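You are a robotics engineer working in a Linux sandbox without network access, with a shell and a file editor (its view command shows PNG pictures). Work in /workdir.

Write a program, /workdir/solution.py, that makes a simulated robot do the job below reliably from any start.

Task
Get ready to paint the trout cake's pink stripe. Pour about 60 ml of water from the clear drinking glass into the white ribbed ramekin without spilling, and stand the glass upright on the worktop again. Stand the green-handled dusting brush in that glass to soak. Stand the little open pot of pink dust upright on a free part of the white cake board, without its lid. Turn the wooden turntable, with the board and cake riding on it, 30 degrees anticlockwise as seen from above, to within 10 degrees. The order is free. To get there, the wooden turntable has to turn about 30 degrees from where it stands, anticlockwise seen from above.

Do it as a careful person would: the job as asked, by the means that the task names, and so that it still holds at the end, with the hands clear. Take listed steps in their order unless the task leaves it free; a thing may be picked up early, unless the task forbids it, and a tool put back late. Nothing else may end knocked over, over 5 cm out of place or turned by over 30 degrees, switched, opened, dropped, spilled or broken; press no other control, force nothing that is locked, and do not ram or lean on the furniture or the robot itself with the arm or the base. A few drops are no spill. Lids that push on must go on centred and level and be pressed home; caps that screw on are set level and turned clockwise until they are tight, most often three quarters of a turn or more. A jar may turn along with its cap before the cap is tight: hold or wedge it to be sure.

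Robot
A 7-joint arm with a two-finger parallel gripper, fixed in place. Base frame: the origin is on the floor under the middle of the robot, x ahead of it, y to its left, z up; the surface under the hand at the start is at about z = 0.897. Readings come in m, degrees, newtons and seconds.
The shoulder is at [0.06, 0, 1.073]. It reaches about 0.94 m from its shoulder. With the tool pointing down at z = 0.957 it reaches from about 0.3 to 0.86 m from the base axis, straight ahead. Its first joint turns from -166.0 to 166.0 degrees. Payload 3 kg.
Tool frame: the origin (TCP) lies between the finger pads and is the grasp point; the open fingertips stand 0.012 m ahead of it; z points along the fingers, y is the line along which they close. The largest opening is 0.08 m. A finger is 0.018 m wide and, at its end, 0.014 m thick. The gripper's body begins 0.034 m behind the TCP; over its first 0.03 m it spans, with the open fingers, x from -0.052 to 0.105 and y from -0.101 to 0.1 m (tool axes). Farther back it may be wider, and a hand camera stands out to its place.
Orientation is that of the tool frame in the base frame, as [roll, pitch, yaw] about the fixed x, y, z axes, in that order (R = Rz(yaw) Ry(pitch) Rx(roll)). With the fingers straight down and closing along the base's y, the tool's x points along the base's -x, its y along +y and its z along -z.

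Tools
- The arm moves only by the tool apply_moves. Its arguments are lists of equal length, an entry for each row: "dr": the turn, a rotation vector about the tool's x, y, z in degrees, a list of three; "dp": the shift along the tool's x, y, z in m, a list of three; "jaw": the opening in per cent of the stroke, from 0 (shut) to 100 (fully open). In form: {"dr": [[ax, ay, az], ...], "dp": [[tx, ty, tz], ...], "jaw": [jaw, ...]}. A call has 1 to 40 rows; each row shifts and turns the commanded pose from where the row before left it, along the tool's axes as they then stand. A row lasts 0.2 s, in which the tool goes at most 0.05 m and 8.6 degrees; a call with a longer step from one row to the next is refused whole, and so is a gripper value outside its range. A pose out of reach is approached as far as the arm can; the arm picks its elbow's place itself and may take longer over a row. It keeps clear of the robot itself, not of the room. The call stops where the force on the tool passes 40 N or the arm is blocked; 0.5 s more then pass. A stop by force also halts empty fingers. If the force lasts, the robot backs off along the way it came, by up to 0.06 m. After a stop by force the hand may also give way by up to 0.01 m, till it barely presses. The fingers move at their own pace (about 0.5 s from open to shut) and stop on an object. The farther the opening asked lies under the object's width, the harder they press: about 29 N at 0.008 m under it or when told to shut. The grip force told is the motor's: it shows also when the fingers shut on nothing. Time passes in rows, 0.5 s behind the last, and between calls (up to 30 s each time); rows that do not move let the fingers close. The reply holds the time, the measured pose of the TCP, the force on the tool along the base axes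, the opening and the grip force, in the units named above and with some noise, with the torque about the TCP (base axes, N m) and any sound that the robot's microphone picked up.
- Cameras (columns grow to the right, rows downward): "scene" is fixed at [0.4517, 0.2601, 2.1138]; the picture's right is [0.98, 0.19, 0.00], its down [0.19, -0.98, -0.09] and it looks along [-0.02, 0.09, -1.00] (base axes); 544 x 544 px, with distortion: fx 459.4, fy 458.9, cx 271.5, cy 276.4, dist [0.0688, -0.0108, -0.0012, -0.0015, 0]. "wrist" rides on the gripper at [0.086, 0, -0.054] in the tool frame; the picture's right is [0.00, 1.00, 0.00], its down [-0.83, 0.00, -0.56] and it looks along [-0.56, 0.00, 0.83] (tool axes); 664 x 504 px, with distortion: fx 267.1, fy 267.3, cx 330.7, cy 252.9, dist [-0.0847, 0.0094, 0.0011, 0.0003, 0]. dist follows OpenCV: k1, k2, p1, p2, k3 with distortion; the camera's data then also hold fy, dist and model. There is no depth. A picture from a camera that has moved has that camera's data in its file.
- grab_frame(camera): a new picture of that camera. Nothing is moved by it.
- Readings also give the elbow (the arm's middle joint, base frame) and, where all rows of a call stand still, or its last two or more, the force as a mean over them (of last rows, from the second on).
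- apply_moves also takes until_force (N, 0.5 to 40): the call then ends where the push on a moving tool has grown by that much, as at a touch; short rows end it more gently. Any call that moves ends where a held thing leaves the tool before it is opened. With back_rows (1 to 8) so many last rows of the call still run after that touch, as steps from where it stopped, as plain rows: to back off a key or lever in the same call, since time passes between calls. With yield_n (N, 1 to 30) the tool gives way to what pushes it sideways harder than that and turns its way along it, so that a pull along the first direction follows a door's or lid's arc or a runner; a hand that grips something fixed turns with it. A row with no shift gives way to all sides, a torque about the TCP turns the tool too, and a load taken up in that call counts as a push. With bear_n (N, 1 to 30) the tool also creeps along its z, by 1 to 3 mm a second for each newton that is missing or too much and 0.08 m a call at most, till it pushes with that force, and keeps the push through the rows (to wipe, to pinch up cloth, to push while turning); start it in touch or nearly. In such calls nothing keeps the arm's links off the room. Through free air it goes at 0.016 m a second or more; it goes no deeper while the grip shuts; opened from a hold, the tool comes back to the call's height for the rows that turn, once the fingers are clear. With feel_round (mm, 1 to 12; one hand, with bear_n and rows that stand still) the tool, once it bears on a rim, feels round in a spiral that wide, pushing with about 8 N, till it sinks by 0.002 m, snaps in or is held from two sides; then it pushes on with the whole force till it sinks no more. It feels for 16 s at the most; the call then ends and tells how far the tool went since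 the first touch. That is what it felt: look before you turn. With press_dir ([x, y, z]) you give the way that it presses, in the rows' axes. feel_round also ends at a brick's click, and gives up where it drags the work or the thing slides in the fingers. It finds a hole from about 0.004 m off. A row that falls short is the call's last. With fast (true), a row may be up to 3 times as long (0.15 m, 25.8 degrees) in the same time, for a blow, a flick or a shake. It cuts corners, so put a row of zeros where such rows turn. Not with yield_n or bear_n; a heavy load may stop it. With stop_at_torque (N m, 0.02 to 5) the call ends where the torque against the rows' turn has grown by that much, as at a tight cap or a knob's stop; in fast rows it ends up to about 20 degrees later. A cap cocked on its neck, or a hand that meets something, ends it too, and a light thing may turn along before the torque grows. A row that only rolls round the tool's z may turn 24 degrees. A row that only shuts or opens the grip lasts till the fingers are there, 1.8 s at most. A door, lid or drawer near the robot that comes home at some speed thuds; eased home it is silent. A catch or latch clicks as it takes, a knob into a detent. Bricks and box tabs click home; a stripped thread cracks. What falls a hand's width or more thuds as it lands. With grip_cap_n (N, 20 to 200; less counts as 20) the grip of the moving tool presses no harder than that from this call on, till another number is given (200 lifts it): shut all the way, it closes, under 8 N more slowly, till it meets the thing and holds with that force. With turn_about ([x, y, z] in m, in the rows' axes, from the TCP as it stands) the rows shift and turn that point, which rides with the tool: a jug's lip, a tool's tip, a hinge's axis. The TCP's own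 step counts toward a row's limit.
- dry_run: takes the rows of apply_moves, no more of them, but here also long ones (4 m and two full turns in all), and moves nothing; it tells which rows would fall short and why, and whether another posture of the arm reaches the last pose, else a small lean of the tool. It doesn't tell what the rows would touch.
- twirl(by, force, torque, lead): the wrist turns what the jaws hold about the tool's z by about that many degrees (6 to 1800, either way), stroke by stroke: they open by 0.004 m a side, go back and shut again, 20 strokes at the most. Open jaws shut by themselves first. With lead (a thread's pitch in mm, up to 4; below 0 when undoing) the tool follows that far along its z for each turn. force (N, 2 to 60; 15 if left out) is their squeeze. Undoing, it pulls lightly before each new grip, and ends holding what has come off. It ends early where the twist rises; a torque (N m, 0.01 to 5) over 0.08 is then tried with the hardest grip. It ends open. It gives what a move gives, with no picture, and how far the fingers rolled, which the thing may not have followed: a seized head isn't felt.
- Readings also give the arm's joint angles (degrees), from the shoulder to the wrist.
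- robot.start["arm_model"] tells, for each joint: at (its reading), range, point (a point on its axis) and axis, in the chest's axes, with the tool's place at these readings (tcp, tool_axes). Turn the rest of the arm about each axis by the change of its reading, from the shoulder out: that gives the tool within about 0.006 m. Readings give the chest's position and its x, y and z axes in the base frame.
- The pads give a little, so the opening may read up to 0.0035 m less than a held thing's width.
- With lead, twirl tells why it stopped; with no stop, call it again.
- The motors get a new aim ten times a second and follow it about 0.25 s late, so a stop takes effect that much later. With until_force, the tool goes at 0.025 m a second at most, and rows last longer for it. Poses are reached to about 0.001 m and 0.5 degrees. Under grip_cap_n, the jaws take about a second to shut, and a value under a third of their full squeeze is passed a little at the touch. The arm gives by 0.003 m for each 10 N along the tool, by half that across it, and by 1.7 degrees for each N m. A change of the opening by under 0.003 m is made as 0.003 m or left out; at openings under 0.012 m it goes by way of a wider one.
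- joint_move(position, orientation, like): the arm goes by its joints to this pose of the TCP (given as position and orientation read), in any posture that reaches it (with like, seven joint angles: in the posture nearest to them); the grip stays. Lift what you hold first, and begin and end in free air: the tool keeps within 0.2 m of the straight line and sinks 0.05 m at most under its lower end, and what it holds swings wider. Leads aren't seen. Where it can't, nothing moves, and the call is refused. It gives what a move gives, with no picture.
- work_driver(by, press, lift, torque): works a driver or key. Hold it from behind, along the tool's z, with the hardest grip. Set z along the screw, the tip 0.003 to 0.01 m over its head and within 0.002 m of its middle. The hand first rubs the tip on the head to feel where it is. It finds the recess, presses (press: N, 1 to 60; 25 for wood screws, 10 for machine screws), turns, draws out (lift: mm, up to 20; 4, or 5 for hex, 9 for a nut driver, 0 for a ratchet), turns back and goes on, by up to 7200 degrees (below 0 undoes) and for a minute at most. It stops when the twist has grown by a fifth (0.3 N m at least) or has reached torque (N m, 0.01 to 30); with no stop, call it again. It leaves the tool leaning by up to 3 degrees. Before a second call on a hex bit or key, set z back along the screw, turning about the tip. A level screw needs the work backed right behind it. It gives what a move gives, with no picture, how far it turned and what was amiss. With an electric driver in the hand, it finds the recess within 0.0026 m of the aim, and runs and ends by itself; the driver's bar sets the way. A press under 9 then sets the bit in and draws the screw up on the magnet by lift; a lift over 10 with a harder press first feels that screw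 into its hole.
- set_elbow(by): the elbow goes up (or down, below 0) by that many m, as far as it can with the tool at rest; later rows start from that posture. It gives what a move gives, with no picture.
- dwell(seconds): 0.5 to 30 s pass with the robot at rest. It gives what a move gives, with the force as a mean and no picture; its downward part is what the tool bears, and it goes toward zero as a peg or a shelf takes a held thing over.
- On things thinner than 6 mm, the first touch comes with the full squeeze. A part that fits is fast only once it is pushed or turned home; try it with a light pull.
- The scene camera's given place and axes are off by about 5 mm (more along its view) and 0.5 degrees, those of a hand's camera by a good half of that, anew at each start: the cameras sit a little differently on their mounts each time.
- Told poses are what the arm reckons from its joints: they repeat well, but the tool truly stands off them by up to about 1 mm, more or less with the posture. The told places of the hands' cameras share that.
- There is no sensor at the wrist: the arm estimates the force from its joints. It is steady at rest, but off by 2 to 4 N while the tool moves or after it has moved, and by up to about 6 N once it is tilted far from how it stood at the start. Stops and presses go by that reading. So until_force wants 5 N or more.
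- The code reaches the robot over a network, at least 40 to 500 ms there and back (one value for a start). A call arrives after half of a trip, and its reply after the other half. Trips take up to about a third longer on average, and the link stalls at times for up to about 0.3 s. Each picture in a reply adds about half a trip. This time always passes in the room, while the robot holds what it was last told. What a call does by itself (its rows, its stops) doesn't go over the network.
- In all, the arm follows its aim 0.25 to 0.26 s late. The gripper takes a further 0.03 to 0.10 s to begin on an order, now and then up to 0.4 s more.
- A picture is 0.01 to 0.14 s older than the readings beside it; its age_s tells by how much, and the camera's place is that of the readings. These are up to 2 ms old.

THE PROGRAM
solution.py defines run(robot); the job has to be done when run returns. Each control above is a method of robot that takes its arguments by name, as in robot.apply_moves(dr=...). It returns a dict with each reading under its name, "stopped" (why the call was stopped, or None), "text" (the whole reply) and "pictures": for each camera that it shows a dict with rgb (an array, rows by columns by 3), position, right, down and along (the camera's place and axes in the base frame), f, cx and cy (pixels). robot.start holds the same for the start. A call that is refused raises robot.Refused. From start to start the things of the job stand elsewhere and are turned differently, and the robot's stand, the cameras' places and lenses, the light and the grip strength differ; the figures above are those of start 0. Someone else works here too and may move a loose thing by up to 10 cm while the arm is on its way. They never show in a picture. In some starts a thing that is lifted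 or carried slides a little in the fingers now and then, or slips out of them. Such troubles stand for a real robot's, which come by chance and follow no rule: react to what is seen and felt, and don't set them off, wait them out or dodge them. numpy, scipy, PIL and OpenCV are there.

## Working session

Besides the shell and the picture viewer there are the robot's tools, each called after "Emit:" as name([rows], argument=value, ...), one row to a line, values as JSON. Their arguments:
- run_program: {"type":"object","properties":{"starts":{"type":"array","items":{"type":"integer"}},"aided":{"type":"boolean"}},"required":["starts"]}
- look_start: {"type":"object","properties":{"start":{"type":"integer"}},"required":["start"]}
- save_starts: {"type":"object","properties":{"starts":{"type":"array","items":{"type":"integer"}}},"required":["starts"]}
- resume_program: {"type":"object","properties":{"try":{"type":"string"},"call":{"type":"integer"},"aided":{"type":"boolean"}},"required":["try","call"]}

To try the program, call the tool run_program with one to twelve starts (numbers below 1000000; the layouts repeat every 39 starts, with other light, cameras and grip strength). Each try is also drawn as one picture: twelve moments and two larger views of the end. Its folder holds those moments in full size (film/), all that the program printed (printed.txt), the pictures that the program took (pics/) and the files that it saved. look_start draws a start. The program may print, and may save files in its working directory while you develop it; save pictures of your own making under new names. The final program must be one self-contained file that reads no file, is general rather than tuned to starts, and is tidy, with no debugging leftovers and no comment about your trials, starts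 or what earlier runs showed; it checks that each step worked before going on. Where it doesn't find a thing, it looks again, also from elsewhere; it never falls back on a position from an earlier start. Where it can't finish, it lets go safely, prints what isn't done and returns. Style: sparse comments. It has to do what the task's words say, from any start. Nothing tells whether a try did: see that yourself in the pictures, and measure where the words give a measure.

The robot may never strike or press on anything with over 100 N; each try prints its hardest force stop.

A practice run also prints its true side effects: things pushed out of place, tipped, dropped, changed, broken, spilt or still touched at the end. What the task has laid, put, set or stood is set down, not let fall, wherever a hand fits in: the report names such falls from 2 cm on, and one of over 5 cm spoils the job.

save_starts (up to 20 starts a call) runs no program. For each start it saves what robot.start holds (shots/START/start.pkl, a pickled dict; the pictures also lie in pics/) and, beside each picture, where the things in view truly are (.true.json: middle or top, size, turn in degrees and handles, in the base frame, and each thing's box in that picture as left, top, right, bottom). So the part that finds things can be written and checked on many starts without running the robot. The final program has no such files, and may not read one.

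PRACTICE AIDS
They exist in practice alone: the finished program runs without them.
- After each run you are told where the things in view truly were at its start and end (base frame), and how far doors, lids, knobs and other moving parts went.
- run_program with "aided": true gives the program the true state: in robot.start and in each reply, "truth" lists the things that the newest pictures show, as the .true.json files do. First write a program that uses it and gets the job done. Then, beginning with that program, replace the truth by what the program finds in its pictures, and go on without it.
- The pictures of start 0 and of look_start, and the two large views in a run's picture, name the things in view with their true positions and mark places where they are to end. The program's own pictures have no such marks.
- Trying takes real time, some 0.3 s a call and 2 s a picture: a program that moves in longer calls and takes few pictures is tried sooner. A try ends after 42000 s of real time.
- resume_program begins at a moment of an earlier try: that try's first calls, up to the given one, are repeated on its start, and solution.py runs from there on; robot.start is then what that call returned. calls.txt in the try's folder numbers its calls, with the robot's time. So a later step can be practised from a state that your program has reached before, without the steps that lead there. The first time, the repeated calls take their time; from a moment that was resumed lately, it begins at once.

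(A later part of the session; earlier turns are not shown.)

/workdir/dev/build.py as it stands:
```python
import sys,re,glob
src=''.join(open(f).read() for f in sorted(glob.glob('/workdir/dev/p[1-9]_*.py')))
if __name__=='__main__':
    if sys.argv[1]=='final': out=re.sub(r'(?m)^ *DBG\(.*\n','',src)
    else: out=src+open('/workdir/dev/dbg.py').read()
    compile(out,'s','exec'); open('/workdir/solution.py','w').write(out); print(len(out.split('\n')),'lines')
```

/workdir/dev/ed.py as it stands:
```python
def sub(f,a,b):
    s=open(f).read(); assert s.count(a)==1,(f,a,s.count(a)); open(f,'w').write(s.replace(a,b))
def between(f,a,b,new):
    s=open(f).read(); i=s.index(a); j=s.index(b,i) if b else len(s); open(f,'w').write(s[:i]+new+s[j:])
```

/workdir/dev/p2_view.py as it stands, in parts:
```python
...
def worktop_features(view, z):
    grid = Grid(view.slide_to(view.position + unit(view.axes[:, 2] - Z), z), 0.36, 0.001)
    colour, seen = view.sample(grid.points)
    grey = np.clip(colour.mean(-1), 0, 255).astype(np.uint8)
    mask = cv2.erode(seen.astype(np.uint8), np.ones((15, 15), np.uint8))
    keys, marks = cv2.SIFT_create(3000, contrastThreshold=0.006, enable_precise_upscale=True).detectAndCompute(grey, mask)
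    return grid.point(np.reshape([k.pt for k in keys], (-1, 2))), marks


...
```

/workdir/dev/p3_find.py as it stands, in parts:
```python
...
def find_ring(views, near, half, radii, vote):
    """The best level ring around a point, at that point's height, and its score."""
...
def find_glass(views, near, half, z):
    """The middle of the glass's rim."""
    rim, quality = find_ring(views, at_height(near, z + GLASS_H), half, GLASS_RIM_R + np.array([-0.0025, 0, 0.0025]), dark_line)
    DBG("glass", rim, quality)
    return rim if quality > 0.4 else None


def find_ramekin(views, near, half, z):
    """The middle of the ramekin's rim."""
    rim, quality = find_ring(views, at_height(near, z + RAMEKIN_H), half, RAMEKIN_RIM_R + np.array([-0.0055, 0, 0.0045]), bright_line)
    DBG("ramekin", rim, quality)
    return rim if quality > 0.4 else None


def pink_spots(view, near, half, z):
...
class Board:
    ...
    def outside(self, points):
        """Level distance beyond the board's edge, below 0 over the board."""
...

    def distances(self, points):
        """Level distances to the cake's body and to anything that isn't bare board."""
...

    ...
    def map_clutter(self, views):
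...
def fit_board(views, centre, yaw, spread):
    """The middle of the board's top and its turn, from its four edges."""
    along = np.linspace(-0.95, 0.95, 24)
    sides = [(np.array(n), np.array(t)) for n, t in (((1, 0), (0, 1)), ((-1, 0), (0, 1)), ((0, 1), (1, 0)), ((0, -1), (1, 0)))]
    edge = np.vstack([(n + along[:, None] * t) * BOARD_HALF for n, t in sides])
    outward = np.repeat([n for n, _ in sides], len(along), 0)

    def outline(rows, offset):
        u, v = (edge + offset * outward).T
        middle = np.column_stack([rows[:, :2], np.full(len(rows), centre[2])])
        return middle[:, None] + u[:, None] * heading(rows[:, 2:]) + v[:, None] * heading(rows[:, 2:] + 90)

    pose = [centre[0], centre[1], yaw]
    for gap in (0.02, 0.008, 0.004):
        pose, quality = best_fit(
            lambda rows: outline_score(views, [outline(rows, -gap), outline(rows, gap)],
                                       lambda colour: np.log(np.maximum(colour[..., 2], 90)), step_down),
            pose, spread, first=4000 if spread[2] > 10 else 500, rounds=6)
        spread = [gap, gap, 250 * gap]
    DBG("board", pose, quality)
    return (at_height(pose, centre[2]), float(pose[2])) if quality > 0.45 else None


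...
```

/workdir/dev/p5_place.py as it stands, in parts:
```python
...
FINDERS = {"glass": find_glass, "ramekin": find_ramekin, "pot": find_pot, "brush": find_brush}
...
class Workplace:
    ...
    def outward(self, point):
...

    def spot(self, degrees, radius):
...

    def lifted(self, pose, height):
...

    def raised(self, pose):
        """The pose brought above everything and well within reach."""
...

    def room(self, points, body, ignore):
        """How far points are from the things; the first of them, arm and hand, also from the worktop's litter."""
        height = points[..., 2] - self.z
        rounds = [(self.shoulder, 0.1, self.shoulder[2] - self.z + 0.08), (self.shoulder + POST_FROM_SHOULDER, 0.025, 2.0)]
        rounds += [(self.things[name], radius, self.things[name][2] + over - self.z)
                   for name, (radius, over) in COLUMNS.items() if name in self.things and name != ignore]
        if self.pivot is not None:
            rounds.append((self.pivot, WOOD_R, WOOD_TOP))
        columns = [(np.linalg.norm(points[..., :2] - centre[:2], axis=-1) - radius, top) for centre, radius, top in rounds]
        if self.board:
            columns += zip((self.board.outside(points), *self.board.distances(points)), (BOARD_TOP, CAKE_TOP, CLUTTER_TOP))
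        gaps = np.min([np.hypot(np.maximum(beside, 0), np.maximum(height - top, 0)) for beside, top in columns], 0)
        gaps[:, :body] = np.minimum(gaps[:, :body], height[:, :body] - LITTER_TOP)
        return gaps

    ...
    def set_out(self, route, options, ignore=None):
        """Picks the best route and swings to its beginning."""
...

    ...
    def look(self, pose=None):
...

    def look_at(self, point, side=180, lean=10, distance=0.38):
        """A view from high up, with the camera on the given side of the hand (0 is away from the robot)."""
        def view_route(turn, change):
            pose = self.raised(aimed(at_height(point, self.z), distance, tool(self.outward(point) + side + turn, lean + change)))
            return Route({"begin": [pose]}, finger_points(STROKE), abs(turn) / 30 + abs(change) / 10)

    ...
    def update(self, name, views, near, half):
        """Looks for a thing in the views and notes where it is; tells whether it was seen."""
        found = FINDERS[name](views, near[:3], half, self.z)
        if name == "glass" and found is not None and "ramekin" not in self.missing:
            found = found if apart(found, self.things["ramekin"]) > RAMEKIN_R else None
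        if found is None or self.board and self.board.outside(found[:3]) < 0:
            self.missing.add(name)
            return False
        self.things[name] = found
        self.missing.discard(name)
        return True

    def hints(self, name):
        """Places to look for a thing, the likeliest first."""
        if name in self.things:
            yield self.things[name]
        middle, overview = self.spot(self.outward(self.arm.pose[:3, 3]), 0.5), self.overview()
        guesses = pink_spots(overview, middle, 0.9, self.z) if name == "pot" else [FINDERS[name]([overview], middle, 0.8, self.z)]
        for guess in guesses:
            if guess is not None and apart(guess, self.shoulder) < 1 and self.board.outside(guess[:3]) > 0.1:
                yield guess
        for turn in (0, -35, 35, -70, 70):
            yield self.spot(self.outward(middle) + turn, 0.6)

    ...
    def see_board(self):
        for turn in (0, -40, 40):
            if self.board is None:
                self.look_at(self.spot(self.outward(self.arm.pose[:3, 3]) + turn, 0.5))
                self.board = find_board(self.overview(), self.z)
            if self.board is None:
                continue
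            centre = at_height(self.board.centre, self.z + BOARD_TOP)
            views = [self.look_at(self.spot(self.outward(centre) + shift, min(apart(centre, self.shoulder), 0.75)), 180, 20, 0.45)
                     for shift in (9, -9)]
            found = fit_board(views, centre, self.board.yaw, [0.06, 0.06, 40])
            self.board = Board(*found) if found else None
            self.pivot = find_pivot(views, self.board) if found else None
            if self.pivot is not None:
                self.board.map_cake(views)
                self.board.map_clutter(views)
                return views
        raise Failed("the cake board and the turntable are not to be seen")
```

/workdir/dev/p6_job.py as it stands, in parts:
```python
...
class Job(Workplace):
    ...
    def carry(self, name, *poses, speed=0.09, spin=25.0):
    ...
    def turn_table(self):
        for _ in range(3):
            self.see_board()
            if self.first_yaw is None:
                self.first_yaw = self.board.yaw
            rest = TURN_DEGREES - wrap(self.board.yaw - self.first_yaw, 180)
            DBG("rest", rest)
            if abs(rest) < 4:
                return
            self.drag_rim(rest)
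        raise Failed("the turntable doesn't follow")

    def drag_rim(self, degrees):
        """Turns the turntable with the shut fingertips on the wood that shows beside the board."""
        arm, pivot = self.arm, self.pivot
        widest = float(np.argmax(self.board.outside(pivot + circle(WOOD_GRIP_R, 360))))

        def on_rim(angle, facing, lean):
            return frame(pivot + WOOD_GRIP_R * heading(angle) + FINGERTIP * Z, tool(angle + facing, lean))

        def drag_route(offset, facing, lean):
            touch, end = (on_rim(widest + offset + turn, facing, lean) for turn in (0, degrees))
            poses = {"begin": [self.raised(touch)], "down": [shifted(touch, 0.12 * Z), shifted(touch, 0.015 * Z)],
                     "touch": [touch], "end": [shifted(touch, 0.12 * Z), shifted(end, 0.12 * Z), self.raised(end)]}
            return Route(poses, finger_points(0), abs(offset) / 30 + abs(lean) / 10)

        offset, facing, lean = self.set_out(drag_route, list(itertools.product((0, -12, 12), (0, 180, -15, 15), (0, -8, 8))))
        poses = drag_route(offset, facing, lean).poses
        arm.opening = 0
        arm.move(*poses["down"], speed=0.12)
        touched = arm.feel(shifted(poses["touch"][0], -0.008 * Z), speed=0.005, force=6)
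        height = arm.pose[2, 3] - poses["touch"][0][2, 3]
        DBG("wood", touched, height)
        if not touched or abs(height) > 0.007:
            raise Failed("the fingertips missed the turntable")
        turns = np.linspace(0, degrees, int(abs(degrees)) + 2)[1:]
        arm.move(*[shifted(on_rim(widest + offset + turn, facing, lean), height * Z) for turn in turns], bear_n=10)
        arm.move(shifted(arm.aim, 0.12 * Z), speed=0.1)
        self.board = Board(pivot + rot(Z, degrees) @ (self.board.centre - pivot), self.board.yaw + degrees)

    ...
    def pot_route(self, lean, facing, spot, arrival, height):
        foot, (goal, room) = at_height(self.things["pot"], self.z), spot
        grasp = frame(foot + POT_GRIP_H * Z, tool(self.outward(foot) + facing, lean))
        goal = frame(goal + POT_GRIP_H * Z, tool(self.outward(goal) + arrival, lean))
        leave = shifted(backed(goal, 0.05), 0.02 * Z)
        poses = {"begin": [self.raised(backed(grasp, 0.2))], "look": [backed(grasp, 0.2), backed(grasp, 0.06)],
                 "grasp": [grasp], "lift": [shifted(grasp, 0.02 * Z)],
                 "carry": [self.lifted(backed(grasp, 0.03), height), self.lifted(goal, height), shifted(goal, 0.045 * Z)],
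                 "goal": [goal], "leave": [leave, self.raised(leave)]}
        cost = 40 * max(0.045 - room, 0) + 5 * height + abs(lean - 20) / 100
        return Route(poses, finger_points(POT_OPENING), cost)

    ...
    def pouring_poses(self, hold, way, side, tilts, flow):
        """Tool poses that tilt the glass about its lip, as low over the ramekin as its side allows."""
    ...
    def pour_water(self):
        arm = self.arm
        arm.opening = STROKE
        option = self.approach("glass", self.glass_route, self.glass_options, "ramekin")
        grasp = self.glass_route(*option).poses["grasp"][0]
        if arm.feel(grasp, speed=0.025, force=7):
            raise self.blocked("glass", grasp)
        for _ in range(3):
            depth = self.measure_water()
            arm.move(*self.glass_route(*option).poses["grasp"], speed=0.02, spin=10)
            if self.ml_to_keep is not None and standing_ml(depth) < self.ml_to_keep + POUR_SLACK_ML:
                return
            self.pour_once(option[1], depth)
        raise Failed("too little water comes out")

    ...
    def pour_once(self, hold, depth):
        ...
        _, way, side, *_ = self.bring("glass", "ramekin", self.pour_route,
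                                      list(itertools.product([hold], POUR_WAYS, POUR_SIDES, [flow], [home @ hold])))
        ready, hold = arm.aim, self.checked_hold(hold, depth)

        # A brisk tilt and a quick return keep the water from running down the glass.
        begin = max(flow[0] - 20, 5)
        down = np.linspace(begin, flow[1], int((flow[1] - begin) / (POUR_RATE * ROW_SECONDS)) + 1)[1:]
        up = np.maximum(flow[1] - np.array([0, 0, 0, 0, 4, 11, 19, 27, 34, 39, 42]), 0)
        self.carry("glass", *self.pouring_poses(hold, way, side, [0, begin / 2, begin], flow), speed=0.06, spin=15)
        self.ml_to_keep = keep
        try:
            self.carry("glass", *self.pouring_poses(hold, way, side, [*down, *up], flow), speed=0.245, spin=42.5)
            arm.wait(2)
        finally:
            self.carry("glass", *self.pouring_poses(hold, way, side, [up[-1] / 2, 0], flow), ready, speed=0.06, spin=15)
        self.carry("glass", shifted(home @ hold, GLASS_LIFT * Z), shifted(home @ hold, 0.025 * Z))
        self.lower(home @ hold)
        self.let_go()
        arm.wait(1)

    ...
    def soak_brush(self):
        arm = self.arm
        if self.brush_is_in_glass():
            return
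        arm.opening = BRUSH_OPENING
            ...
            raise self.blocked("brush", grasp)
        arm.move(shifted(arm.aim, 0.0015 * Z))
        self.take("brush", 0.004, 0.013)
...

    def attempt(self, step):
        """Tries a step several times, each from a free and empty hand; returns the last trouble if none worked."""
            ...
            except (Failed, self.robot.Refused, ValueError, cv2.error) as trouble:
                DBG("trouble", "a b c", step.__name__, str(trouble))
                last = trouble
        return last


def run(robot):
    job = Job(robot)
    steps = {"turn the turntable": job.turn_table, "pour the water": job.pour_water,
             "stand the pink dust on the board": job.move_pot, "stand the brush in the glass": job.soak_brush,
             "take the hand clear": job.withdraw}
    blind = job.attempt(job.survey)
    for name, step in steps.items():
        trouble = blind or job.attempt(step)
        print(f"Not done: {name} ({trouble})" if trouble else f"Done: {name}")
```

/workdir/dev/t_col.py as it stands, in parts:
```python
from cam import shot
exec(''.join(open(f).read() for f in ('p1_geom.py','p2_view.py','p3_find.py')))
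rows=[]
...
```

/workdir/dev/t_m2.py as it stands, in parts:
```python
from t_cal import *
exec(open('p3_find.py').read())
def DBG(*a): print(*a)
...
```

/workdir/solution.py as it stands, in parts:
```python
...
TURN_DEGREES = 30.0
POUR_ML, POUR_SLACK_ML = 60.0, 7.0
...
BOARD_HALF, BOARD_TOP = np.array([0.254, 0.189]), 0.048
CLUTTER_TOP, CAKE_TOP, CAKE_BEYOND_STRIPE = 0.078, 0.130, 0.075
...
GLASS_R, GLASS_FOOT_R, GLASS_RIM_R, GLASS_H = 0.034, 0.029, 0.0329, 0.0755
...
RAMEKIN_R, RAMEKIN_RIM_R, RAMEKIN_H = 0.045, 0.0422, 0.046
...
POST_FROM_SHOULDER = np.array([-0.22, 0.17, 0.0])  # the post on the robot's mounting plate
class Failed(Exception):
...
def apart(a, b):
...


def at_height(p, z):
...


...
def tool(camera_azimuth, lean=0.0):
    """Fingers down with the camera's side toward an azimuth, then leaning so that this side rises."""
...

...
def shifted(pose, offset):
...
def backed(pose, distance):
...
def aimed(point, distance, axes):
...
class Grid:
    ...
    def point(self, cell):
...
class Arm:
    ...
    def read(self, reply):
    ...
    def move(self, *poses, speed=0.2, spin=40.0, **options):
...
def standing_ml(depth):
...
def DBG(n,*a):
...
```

```bash
cd /workdir/dev && cat > e20.py <<'EOF'
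from ed import *
sub('p3_find.py', '''def find_ramekin(views, near, half, z):
    """The middle of the ramekin's rim."""
    rim, quality = find_ring(views, at_height(near, z + RAMEKIN_H), half, RAMEKIN_RIM_R + np.array([-0.0055, 0, 0.0045]), bright_line)
    DBG("ramekin", rim, quality)
    return rim if quality > 0.4 else None''', '''def find_ramekin(views, near, half, z, least=0.4):
    """The middle of the ramekin's rim."""
    radii = RAMEKIN_RIM_R + np.array([-0.0055, 0, 0.0045])
    rim, quality = find_ring(views, at_height(near, z + RAMEKIN_H), half, radii, bright_line)
    DBG("ramekin", rim, quality)
    return rim if quality > least else None''')
sub('p3_find.py', '''    rim, quality = find_ring(views, at_height(near, z + GLASS_H), half, GLASS_RIM_R + np.array([-0.0025, 0, 0.0025]), dark_line)
''', '''    radii = GLASS_RIM_R + np.array([-0.0025, 0, 0.0025])
    rim, quality = find_ring(views, at_height(near, z + GLASS_H), half, radii, dark_line)
''')
sub('p6_job.py', '''        self.carry("glass", *self.pouring_poses(hold, way, side, [0, begin / 2, begin], flow), speed=0.06, spin=15)
        self.ml_to_keep = keep
        try:
''', '''        self.carry("glass", *self.pouring_poses(hold, way, side, [0, begin / 2, begin], flow), speed=0.06, spin=15)
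        try:
            bowl = find_ramekin([self.look()], self.things["ramekin"], 0.13, self.z, least=0.55)
            if bowl is not None and apart(bowl, self.things["ramekin"]) > 0.015:
                self.missing.add("ramekin")
                raise Failed("the ramekin isn't under the glass")
            self.ml_to_keep = keep
''')
sub('p6_job.py', 'arm.move(shifted(arm.aim, 0.0015 * Z))', 'arm.move(shifted(arm.aim, 0.0008 * Z))')
sub('p6_job.py', '''            if abs(rest) < 4:
                return
''', '''            if abs(rest) < 4:
                print(f"The board is seen turned by {TURN_DEGREES - rest:.0f} degrees")
                return
''')
sub('p6_job.py', '''standing_ml(depth) < self.ml_to_keep + POUR_SLACK_ML:
                return
''', '''standing_ml(depth) < self.ml_to_keep + POUR_SLACK_ML:
                print(f"The glass went from {self.ml_to_keep + POUR_ML:.0f} to {standing_ml(depth):.0f} ml")
                return
''')
between('p6_job.py', 'def run(robot):', None, '''def run(robot):
    job = Job(robot)
    steps = {"turn the turntable": job.turn_table, "pour the water": job.pour_water,
             "stand the pink dust on the board": job.move_pot, "stand the brush in the glass": job.soak_brush}
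    blind = job.attempt(job.survey)
    for name, step in steps.items():
        trouble = blind or job.attempt(step)
        print(f"Not done: {name} ({trouble})" if trouble else f"Done: {name}")
    if job.attempt(job.withdraw):
        print("Not done: take the hand clear")
''')
sub('p6_job.py', '''                DBG("trouble", "a b c", step.__name__, str(trouble))
''', '''                DBG("trouble", "a b c", step.__name__, str(trouble))
                print(f"Trouble: {trouble}")
''')
sub('p5_place.py', '''        guesses = pink_spots(overview, middle, 0.9, self.z) if name == "pot" else [FINDERS[name]([overview], middle, 0.8, self.z)]
        for guess in guesses:
            if guess is not None and apart(guess, self.shoulder) < 1 and self.board.outside(guess[:3]) > 0.1:
                yield guess
''', '''        guesses = (pink_spots(overview, middle, 0.9, self.z) if name == "pot"
                   else [FINDERS[name]([overview], middle, 0.8, self.z)])
        for guess in guesses:
            if guess is not None and apart(guess, self.shoulder) < 1 and self.beside_board(guess, 0.1):
                yield guess
''')
sub('p5_place.py', 'if found is None or self.board and self.board.outside(found[:3]) < 0:', 'if found is None or not self.beside_board(found, 0):')
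sub('p5_place.py', '''    def room(self, points, body, ignore):''', '''    def beside_board(self, point, gap):
        return self.board is None or self.board.outside(point[:3]) >= gap

    def room(self, points, body, ignore):''')
sub('p5_place.py', '''                self.board.map_clutter(views)
                return views
''', '''                self.board.map_clutter(views)
                return
''')
EOF
python3 e20.py && grep -n "see_board" *.py | grep -v "^e[0-9]" | head; python3 build.py final && awk 'length>120{print FILENAME":"FNR": "length}' /workdir/solution.py; python3 - <<'EOF'
import ast,re,collections
src=open('/workdir/solution.py').read()
t=ast.parse(src)
names=collections.Counter(re.findall(r'[A-Za-z_]\w*',src))
for n in ast.walk(t):
    if isinstance(n,(ast.FunctionDef,ast.ClassDef)) and names[n.name]<2: print('unused def',n.name)
for n in t.body:
    if isinstance(n,ast.Assign):
        for m in ast.walk(n):
            if isinstance(m,ast.Name) and isinstance(m.ctx,ast.Store) and names[m.id]<2: print('unused const',m.id)
for f in ast.walk(t):
    if isinstance(f,ast.FunctionDef):
        st={m.id for m in ast.walk(f) if isinstance(m,ast.Name) and isinstance(m.ctx,ast.Store)}|{a.arg for a in f.args.args}
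        ld={m.id for m in ast.walk(f) if isinstance(m,ast.Name) and isinstance(m.ctx,ast.Load)}
        if st-ld-{'_','self'}: print(f.name,st-ld-{'_','self'})
EOF
```

```text
fake.py:16:    j.missing=set(); j.see_board=lambda:None; j.locate=lambda n:None
p5_place.py:191:    def see_board(self):
p6_job.py:83:            self.see_board()
p6_job.py:156:        self.see_board()
1375 lines
/workdir/solution.py:231: 122
/workdir/solution.py:479: 127
/workdir/solution.py:828: 123
/workdir/solution.py:833: 123
/workdir/solution.py:835: 123
/workdir/solution.py:881: 129
/workdir/solution.py:985: 130
/workdir/solution.py:1101: 125
/workdir/solution.py:1133: 122
```

```bash
cd /workdir/dev && for n in 231 479 828 833 835 881 985 1101 1133; do sed -n ${n}p /workdir/solution.py; done
cat > e21.py <<'EOF'
from ed import *
sub('p2_view.py','''    keys, marks = cv2.SIFT_create(3000, contrastThreshold=0.006, enable_precise_upscale=True).detectAndCompute(grey, mask)
''','''    finder = cv2.SIFT_create(3000, contrastThreshold=0.006, enable_precise_upscale=True)
    keys, marks = finder.detectAndCompute(grey, mask)
''')
sub('p3_find.py','''    sides = [(np.array(n), np.array(t)) for n, t in (((1, 0), (0, 1)), ((-1, 0), (0, 1)), ((0, 1), (1, 0)), ((0, -1), (1, 0)))]
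''','''    sides = np.array([((1, 0), (0, 1)), ((-1, 0), (0, 1)), ((0, 1), (1, 0)), ((0, -1), (1, 0))])
''')
sub('p5_place.py','''        rounds = [(self.shoulder, 0.1, self.shoulder[2] - self.z + 0.08), (self.shoulder + POST_FROM_SHOULDER, 0.025, 2.0)]
''','''        rounds = [(self.shoulder, 0.1, self.shoulder[2] - self.z + 0.08),
                  (self.shoulder + POST_FROM_SHOULDER, 0.025, 2.0)]
''')
sub('p5_place.py','''        columns = [(np.linalg.norm(points[..., :2] - centre[:2], axis=-1) - radius, top) for centre, radius, top in rounds]
        if self.board:
            columns += zip((self.board.outside(points), *self.board.distances(points)), (BOARD_TOP, CAKE_TOP, CLUTTER_TOP))
''','''        columns = [(np.linalg.norm(points[..., :2] - centre[:2], axis=-1) - radius, top)
                   for centre, radius, top in rounds]
        if self.board:
            to_cake, to_clutter = self.board.distances(points)
            columns += [(self.board.outside(points), BOARD_TOP), (to_cake, CAKE_TOP), (to_clutter, CLUTTER_TOP)]
''')
sub('p5_place.py','''            pose = self.raised(aimed(at_height(point, self.z), distance, tool(self.outward(point) + side + turn, lean + change)))
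''','''            axes = tool(self.outward(point) + side + turn, lean + change)
            pose = self.raised(aimed(at_height(point, self.z), distance, axes))
''')
sub('p5_place.py','''            views = [self.look_at(self.spot(self.outward(centre) + shift, min(apart(centre, self.shoulder), 0.75)), 180, 20, 0.45)
                     for shift in (9, -9)]
''','''            reach = min(apart(centre, self.shoulder), 0.75)
            views = [self.look_at(self.spot(self.outward(centre) + shift, reach), 180, 20, 0.45) for shift in (9, -9)]
''')
sub('p6_job.py','''        offset, facing, lean = self.set_out(drag_route, list(itertools.product((0, -12, 12), (0, 180, -15, 15), (0, -8, 8))))
''','''        options = list(itertools.product((0, -12, 12), (0, 180, -15, 15), (0, -8, 8)))
        offset, facing, lean = self.set_out(drag_route, options)
''')
sub('p6_job.py','''                 "carry": [self.lifted(backed(grasp, 0.03), height), self.lifted(goal, height), shifted(goal, 0.045 * Z)],
''','''                 "carry": [self.lifted(backed(grasp, 0.03), height), self.lifted(goal, height),
                           shifted(goal, 0.045 * Z)],
''')
EOF
python3 e21.py && python3 build.py dbg && awk 'length>120{print FILENAME":"FNR": "length}' /workdir/solution.py | head; mkdir -p bak020 && cp p?_*.py bak020/; cat dbg.py | head -60; python3 -c "
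for s in (30057,31003,32029,33000,34046,35024): print(s,s%39)"
```

```text
    keys, marks = cv2.SIFT_create(3000, contrastThreshold=0.006, enable_precise_upscale=True).detectAndCompute(grey, mask)
    sides = [(np.array(n), np.array(t)) for n, t in (((1, 0), (0, 1)), ((-1, 0), (0, 1)), ((0, 1), (1, 0)), ((0, -1), (1, 0)))]
        rounds = [(self.shoulder, 0.1, self.shoulder[2] - self.z + 0.08), (self.shoulder + POST_FROM_SHOULDER, 0.025, 2.0)]
        columns = [(np.linalg.norm(points[..., :2] - centre[:2], axis=-1) - radius, top) for centre, radius, top in rounds]
            columns += zip((self.board.outside(points), *self.board.distances(points)), (BOARD_TOP, CAKE_TOP, CLUTTER_TOP))
            pose = self.raised(aimed(at_height(point, self.z), distance, tool(self.outward(point) + side + turn, lean + change)))
            views = [self.look_at(self.spot(self.outward(centre) + shift, min(apart(centre, self.shoulder), 0.75)), 180, 20, 0.45)
        offset, facing, lean = self.set_out(drag_route, list(itertools.product((0, -12, 12), (0, 180, -15, 15), (0, -8, 8))))
                 "carry": [self.lifted(backed(grasp, 0.03), height), self.lifted(goal, height), shifted(goal, 0.045 * Z)],
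1453 lines
/workdir/solution.py:427: 132
/workdir/solution.py:1422: 124
/workdir/solution.py:1427: 155
/workdir/solution.py:1435: 182
/workdir/solution.py:1440: 298
/workdir/solution.py:1451: 132
/workdir/solution.py:1452: 133


import pickle, time, traceback
_LOG=[]; _PICS=[]; _N=[0]
np.set_printoptions(precision=4,suppress=True,linewidth=250,legacy='1.25')
def _s(a):
    if isinstance(a,(float,np.floating)): return '%.4f'%a
    if isinstance(a,np.ndarray) and a.shape==(4,4): return '<lean%.0f>'%angle_between(a[:3,2],-Z)
    if isinstance(a,np.ndarray) and a.shape==(7,): return str(a.round().astype(int))
    if isinstance(a,(list,tuple)): return '('+' '.join(map(_s,a))+')'
    return str(a)
def DBG(n,*a):
    if n in('rate',): return
    _LOG.append('    '+n+' '+' '.join(map(_s,a)))
class _Spy:
    def __init__(s,r):
        s.r=r; s.start=r.start; s.Refused=r.Refused; s.last={}; s.o=r.start; s.truth(r.start)
    def truth(s,o):
        for t in [t for t in o.get('truth') or [] if 'centre' in t and 'lue' not in t['name'] and 'green' not in t['name']]:
            v=np.array(list(t['centre'])+[t.get('yaw',t.get('now',0)),t.get('tilt',0)])
            l=s.last.get(t['name'])
            if l is None or np.abs(v-l)[:3].max()>0.0011 or np.abs(v-l)[3:].max()>1.1:
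                R=Rotation.from_euler('xyz',s.o['orientation'],degrees=True).as_matrix(); rel=(v[:3]-s.o['position'])@R
                s.last[t['name']]=v; _LOG.append('        TRUE %s %s %s'%(t['name'],v,'inhand %s'%(rel*1000).round(1) if np.linalg.norm(rel)<0.06 else ''))
    def __getattr__(s,n):
        def f(**k):
            try: o=getattr(s.r,n)(**k)
            except s.Refused as e:
                _LOG.append('REFUSED %s %s'%(n,e)); raise
            _N[0]+=1
            if n=='grab_frame':
                _PICS.append(dict(n=_N[0],cam=k['camera'],position=s.o['position'],orientation=s.o['orientation'],width=s.o['grip_width'],q=s.o['joint angles'],truth=o.get('truth')))
                _LOG.append('%d pic %s'%(_N[0],k['camera']))
            else:
                s.o=o
                snd=[l for l in o['text'].split('\n') if 'sound' in l or 'hear' in l]
                if n!='dwell' or snd: _LOG.append('%d %s t%.0f %s %s q%s w%.4f F%s %s %s'%(_N[0],n[:5],o['time'],len(k.get('dr',[])),o['position'],np.round(o['joint angles']).astype(int),o['grip_width'],np.round(o['wrist_force']).astype(int),'STOP '+o['stopped'] if o['stopped'] else '',snd or ''))
            s.truth(o)
            return o
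        return f
_run=run
def run(robot):
    t=time.process_time()
    try: _run(_Spy(robot))
    except Exception:
        _LOG.append(traceback.format_exc()); print(traceback.format_exc()[-600:])
    finally:
        open('log.txt','w').write('\n'.join(_LOG)+'\ncpu %.0f\n'%(time.process_time()-t)); pickle.dump(_PICS,open('views.pkl','wb'))
    print([l.strip()[8:] for l in _LOG if l.startswith('    trouble')],[l.split()[1][:5] for l in _LOG if l.startswith('    water')])
30057 27
31003 37
32029 10
33000 6
34046 38
35024 2
```

Emit:
run_program(starts=[30057,31003,32029,33000,34046,35024])

```text
start 30057: the program ran to its end; ended at 299 s after 137 calls; force stops 0; side effects: none; picture: runs/020_start30057/film.png
truly, at the start (base frame, m): water glass middle [0.7, 0.309, 0.942], turned -179.0 degrees; ramekin middle [0.869, 0.341, 0.927], turned -78.0 degrees; dusting brush middle [0.473, 0.218, 0.911], turned 52.0 degrees; pink dust pot middle [0.745, 0.001, 0.919], turned 55.0 degrees; cake board middle [0.433, 0.582, 0.946], turned 164.0 degrees; wooden turntable middle [0.386, 0.56, 0.931], turned to -0.0 degrees (shut 0.0, open 360.0); green pot lid middle [0.46, 0.432, 0.955], turned 160.0 degrees; trout cake middle [0.427, 0.572, 0.992], turned 164.0 degrees; green dust pot middle [0.517, 0.448, 0.966], turned 80.0 degrees; blue dust pot middle [0.607, 0.421, 0.966], turned 106.0 degrees; blue pot lid middle [0.588, 0.472, 0.955], turned 159.0 degrees
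truly, at the end (base frame, m): water glass middle [0.7, 0.308, 0.942], turned -179.0 degrees; ramekin middle [0.869, 0.341, 0.927], turned -78.0 degrees; dusting brush middle [0.702, 0.346, 0.999], turned -179.0 degrees; pink dust pot middle [0.616, 0.497, 0.966], turned 96.0 degrees; cake board middle [0.416, 0.602, 0.946], turned -166.0 degrees; wooden turntable middle [0.386, 0.56, 0.931], turned to 29.8 degrees (shut 0.0, open 360.0); green pot lid middle [0.514, 0.486, 0.955], turned -170.0 degrees; green dust pot middle [0.555, 0.528, 0.966], turned 110.0 degrees; blue dust pot middle [0.647, 0.549, 0.966], turned 136.0 degrees; flat brush middle [0.71, 0.131, 0.908], turned -37.0 degrees; blue pot lid middle [0.605, 0.584, 0.955], turned -171.0 degrees; trout cake middle [0.415, 0.59, 0.992], turned -166.0 degrees; pink pot lid middle [0.738, 0.087, 0.907], turned 139.0 degrees
truly, parts that move: wooden turntable turns from 0 (shut) to 360 (open) degrees: -0 at the start, -0 to 30 on the way, 29.8 at the end
The board is seen turned by 30 degrees
Done: turn the turntable
The glass went from 111 to 53 ml
Done: pour the water
Done: stand the pink dust on the board
Done: stand the brush in the glass
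[] ['111.1', '52.91']

start 31003: the program ran to its end; ended at 254 s after 138 calls; force stops 0; side effects: none; picture: runs/020_start31003/film.png
truly, at the start (base frame, m): water glass middle [0.704, -0.002, 0.944], turned 125.0 degrees; ramekin middle [0.845, -0.138, 0.93], turned 169.0 degrees; dusting brush middle [0.457, 0.094, 0.913], turned 9.0 degrees; pink dust pot middle [0.557, -0.488, 0.921], turned -16.0 degrees; cake board middle [0.676, 0.388, 0.949], turned 121.0 degrees; wooden turntable middle [0.627, 0.403, 0.934], turned to -0.0 degrees (shut 0.0, open 360.0); flat brush middle [0.573, -0.133, 0.91], turned -80.0 degrees; pink pot lid middle [0.562, -0.182, 0.91], turned 96.0 degrees; blue dust pot middle [0.694, 0.151, 0.969], turned 63.0 degrees; green dust pot middle [0.647, 0.233, 0.969], turned 37.0 degrees; green pot lid middle [0.594, 0.259, 0.957], turned 117.0 degrees
truly, at the end (base frame, m): water glass middle [0.704, -0.003, 0.944], turned 125.0 degrees; ramekin middle [0.845, -0.138, 0.93], turned 169.0 degrees; dusting brush middle [0.71, 0.034, 1.001], turned 173.0 degrees; pink dust pot middle [0.751, 0.201, 0.969], turned 74.0 degrees; cake board middle [0.677, 0.414, 0.949], turned 151.0 degrees; wooden turntable middle [0.627, 0.403, 0.934], turned to 29.3 degrees (shut 0.0, open 360.0); green pot lid middle [0.669, 0.262, 0.957], turned 146.0 degrees; green dust pot middle [0.728, 0.264, 0.969], turned 67.0 degrees; blue dust pot middle [0.808, 0.216, 0.969], turned 93.0 degrees; flat brush middle [0.573, -0.133, 0.91], turned -80.0 degrees; blue pot lid middle [0.802, 0.27, 0.957], turned 146.0 degrees; pink pot lid middle [0.562, -0.182, 0.91], turned 96.0 degrees; trout cake middle [0.669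, 0.406, 0.995], turned 151.0 degrees; mixing dish middle [0.66, -0.257, 0.914], turned 96.0 degrees
truly, parts that move: wooden turntable turns from 0 (shut) to 360 (open) degrees: -0 at the start, -0 to 29.3 on the way, 29.3 at the end
The board is seen turned by 29 degrees
Done: turn the turntable
The glass went from 109 to 51 ml
Done: pour the water
Done: stand the pink dust on the board
Done: stand the brush in the glass
[] ['109.3', '51.33']

start 32029: the program ran to its end; ended at 253 s after 143 calls; force stops 0; side effects: none; picture: runs/020_start32029/film.png
truly, at the start (base frame, m): water glass middle [0.574, 0.157, 0.931], turned -51.0 degrees; ramekin middle [0.87, 0.228, 0.916], turned 3.0 degrees; dusting brush middle [0.44, 0.204, 0.9], turned 43.0 degrees; pink dust pot middle [0.708, -0.056, 0.908], turned 155.0 degrees; cake board middle [0.458, 0.57, 0.935], turned 155.0 degrees; wooden turntable middle [0.408, 0.555, 0.92], turned to -0.0 degrees (shut 0.0, open 360.0); trout cake middle [0.45, 0.561, 0.981], turned 155.0 degrees; green pot lid middle [0.461, 0.417, 0.944], turned 151.0 degrees
truly, at the end (base frame, m): water glass middle [0.574, 0.157, 0.931], turned -50.0 degrees; ramekin middle [0.87, 0.228, 0.916], turned 3.0 degrees; dusting brush middle [0.556, 0.19, 0.988], turned -153.0 degrees; pink dust pot middle [0.629, 0.459, 0.956], turned -57.0 degrees; cake board middle [0.444, 0.592, 0.935], turned -175.0 degrees; wooden turntable middle [0.408, 0.555, 0.92], turned to 29.4 degrees (shut 0.0, open 360.0); flat brush middle [0.661, 0.08, 0.897], turned -44.0 degrees; green pot lid middle [0.522, 0.461, 0.944], turned -179.0 degrees; green dust pot middle [0.57, 0.496, 0.956], turned 101.0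 degrees; pink pot lid middle [0.681, 0.032, 0.896], turned 130.0 degrees; blue dust pot middle [0.664, 0.501, 0.956], turned 127.0 degrees; blue pot lid middle [0.628, 0.543, 0.944], turned 180.0 degrees
truly, parts that move: wooden turntable turns from 0 (shut) to 360 (open) degrees: -0 at the start, -0 to 29.4 on the way, 29.4 at the end
The board is seen turned by 30 degrees
Done: turn the turntable
The glass went from 111 to 52 ml
Done: pour the water
Done: stand the pink dust on the board
Done: stand the brush in the glass
[] ['111.1', '51.86']

start 33000: the program ran to its end; ended at 399 s after 204 calls; force stops 0; side effects: none; picture: runs/020_start33000/film.png
truly, at the start (base frame, m): water glass middle [0.679, 0.143, 0.944], turned 127.0 degrees; ramekin middle [0.906, 0.277, 0.93], turned 171.0 degrees; dusting brush middle [0.544, 0.151, 0.913], turned 42.0 degrees; pink dust pot middle [0.858, -0.18, 0.921], turned -6.0 degrees; cake board middle [0.568, 0.516, 0.949], turned 154.0 degrees; wooden turntable middle [0.518, 0.503, 0.934], turned to -0.0 degrees (shut 0.0, open 360.0)
truly, at the end (base frame, m): water glass middle [0.679, 0.143, 0.944], turned 128.0 degrees; ramekin middle [0.906, 0.277, 0.93], turned 171.0 degrees; dusting brush middle [0.703, 0.113, 1.001], turned -10.0 degrees; pink dust pot middle [0.734, 0.398, 0.969], turned 37.0 degrees; cake board middle [0.555, 0.539, 0.949], turned -177.0 degrees; wooden turntable middle [0.518, 0.503, 0.934], turned to 29.1 degrees (shut 0.0, open 360.0); green pot lid middle [0.63, 0.406, 0.957], turned 179.0 degrees; green dust pot middle [0.679, 0.44, 0.969], turned 99.0 degrees; flat brush middle [0.763, 0.022, 0.91], turned -44.0 degrees; blue dust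 pot middle [0.773, 0.443, 0.969], turned 125.0 degrees; trout cake middle [0.553, 0.527, 0.995], turned -177.0 degrees; pink pot lid middle [0.782, -0.025, 0.91], turned 129.0 degrees; blue pot lid middle [0.738, 0.485, 0.957], turned 178.0 degrees
truly, parts that move: wooden turntable turns from 0 (shut) to 360 (open) degrees: -0 at the start, -0 to 29.2 on the way, 29.1 at the end
The board is seen turned by 29 degrees
Done: turn the turntable
The glass went from 111 to 52 ml
Done: pour the water
Done: stand the pink dust on the board
Trouble: the hand met something beside the brush
Trouble: the brush slipped out of the fingers
Done: stand the brush in the glass
['a b c soak_brush the hand met something beside the brush', 'a b c soak_brush the brush slipped out of the fingers'] ['110.5', '52.38']

start 34046: the program ran to its end; ended at 262 s after 141 calls; force stops 0; side effects: none; picture: runs/020_start34046/film.png
truly, at the start (base frame, m): water glass middle [0.303, 0.164, 0.933], turned 84.0 degrees; ramekin middle [0.5, 0.165, 0.919], turned 169.0 degrees; dusting brush middle [0.314, 0.295, 0.902], turned -3.0 degrees; pink dust pot middle [0.39, -0.225, 0.91], turned 125.0 degrees; cake board middle [0.593, 0.533, 0.938], turned 109.0 degrees; wooden turntable middle [0.548, 0.559, 0.923], turned to -0.0 degrees (shut 0.0, open 360.0)
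truly, at the end (base frame, m): water glass middle [0.301, 0.153, 0.933], turned 88.0 degrees; ramekin middle [0.5, 0.165, 0.919], turned 169.0 degrees; dusting brush middle [0.264, 0.157, 0.99], turned -97.0 degrees; pink dust pot middle [0.623, 0.332, 0.958], turned -170.0 degrees; cake board middle [0.6, 0.558, 0.938], turned 138.0 degrees; wooden turntable middle [0.548, 0.559, 0.923], turned to 29.1 degrees (shut 0.0, open 360.0); green pot lid middle [0.557, 0.411, 0.946], turned 134.0 degrees; green dust pot middle [0.615, 0.401, 0.958], turned 54.0 degrees; flat brush middle [0.376, 0.048, 0.899], turned -91.0 degrees; trout cake middle [0.59, 0.552, 0.984], turned 138.0 degrees; blue dust pot middle [0.683, 0.336, 0.958], turned 80.0 degrees; pink pot lid middle [0.355, 0.002, 0.899], turned 84.0 degrees; blue pot lid middle [0.689, 0.39, 0.946], turned 133.0 degrees
truly, parts that move: wooden turntable turns from 0 (shut) to 360 (open) degrees: -0 at the start, -0.1 to 29.1 on the way, 29.1 at the end
The board is seen turned by 29 degrees
Done: turn the turntable
The glass went from 110 to 48 ml
Done: pour the water
Done: stand the pink dust on the board
Done: stand the brush in the glass
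[] ['109.9', '47.67']

start 35024: the program ran to its end; ended at 273 s after 139 calls; force stops 0; side effects: none; picture: runs/020_start35024/film.png
truly, at the start (base frame, m): water glass middle [0.49, -0.242, 0.946], turned 96.0 degrees; ramekin middle [0.852, -0.256, 0.931], turned 19.0 degrees; dusting brush middle [0.474, -0.111, 0.915], turned 9.0 degrees; pink dust pot middle [0.707, -0.597, 0.923], turned -73.0 degrees; cake board middle [0.696, 0.18, 0.95], turned 121.0 degrees; wooden turntable middle [0.647, 0.196, 0.935], turned to -0.0 degrees (shut 0.0, open 360.0); trout cake middle [0.685, 0.177, 0.996], turned 121.0 degrees; green pot lid middle [0.612, 0.052, 0.959], turned 117.0 degrees; green dust pot middle [0.665, 0.025, 0.971], turned 37.0 degrees; blue pot lid middle [0.732, -0.007, 0.959], turned 116.0 degrees; blue dust pot middle [0.711, -0.057, 0.971], turned 63.0 degrees
truly, at the end (base frame, m): water glass middle [0.49, -0.251, 0.946], turned 96.0 degrees; ramekin middle [0.852, -0.256, 0.931], turned 19.0 degrees; dusting brush middle [0.503, -0.216, 1.002], turned 153.0 degrees; pink dust pot middle [0.77, -0.008, 0.971], turned -16.0 degrees; cake board middle [0.698, 0.206, 0.95], turned 150.0 degrees; wooden turntable middle [0.647, 0.196, 0.935], turned to 29.3 degrees (shut 0.0, open 360.0); flat brush middle [0.588, -0.337, 0.912], turned -78.0 degrees; pink pot lid middle [0.575, -0.389, 0.911], turned 96.0 degrees; green pot lid middle [0.687, 0.054, 0.959], turned 146.0 degrees; green dust pot middle [0.746, 0.056, 0.971], turned 66.0 degrees
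truly, parts that move: wooden turntable turns from 0 (shut) to 360 (open) degrees: -0 at the start, -0 to 29.3 on the way, 29.3 at the end
The board is seen turned by 29 degrees
Done: turn the turntable
The glass went from 111 to 52 ml
Done: pour the water
Done: stand the pink dust on the board
Done: stand the brush in the glass
[] ['110.5', '52.38']
```

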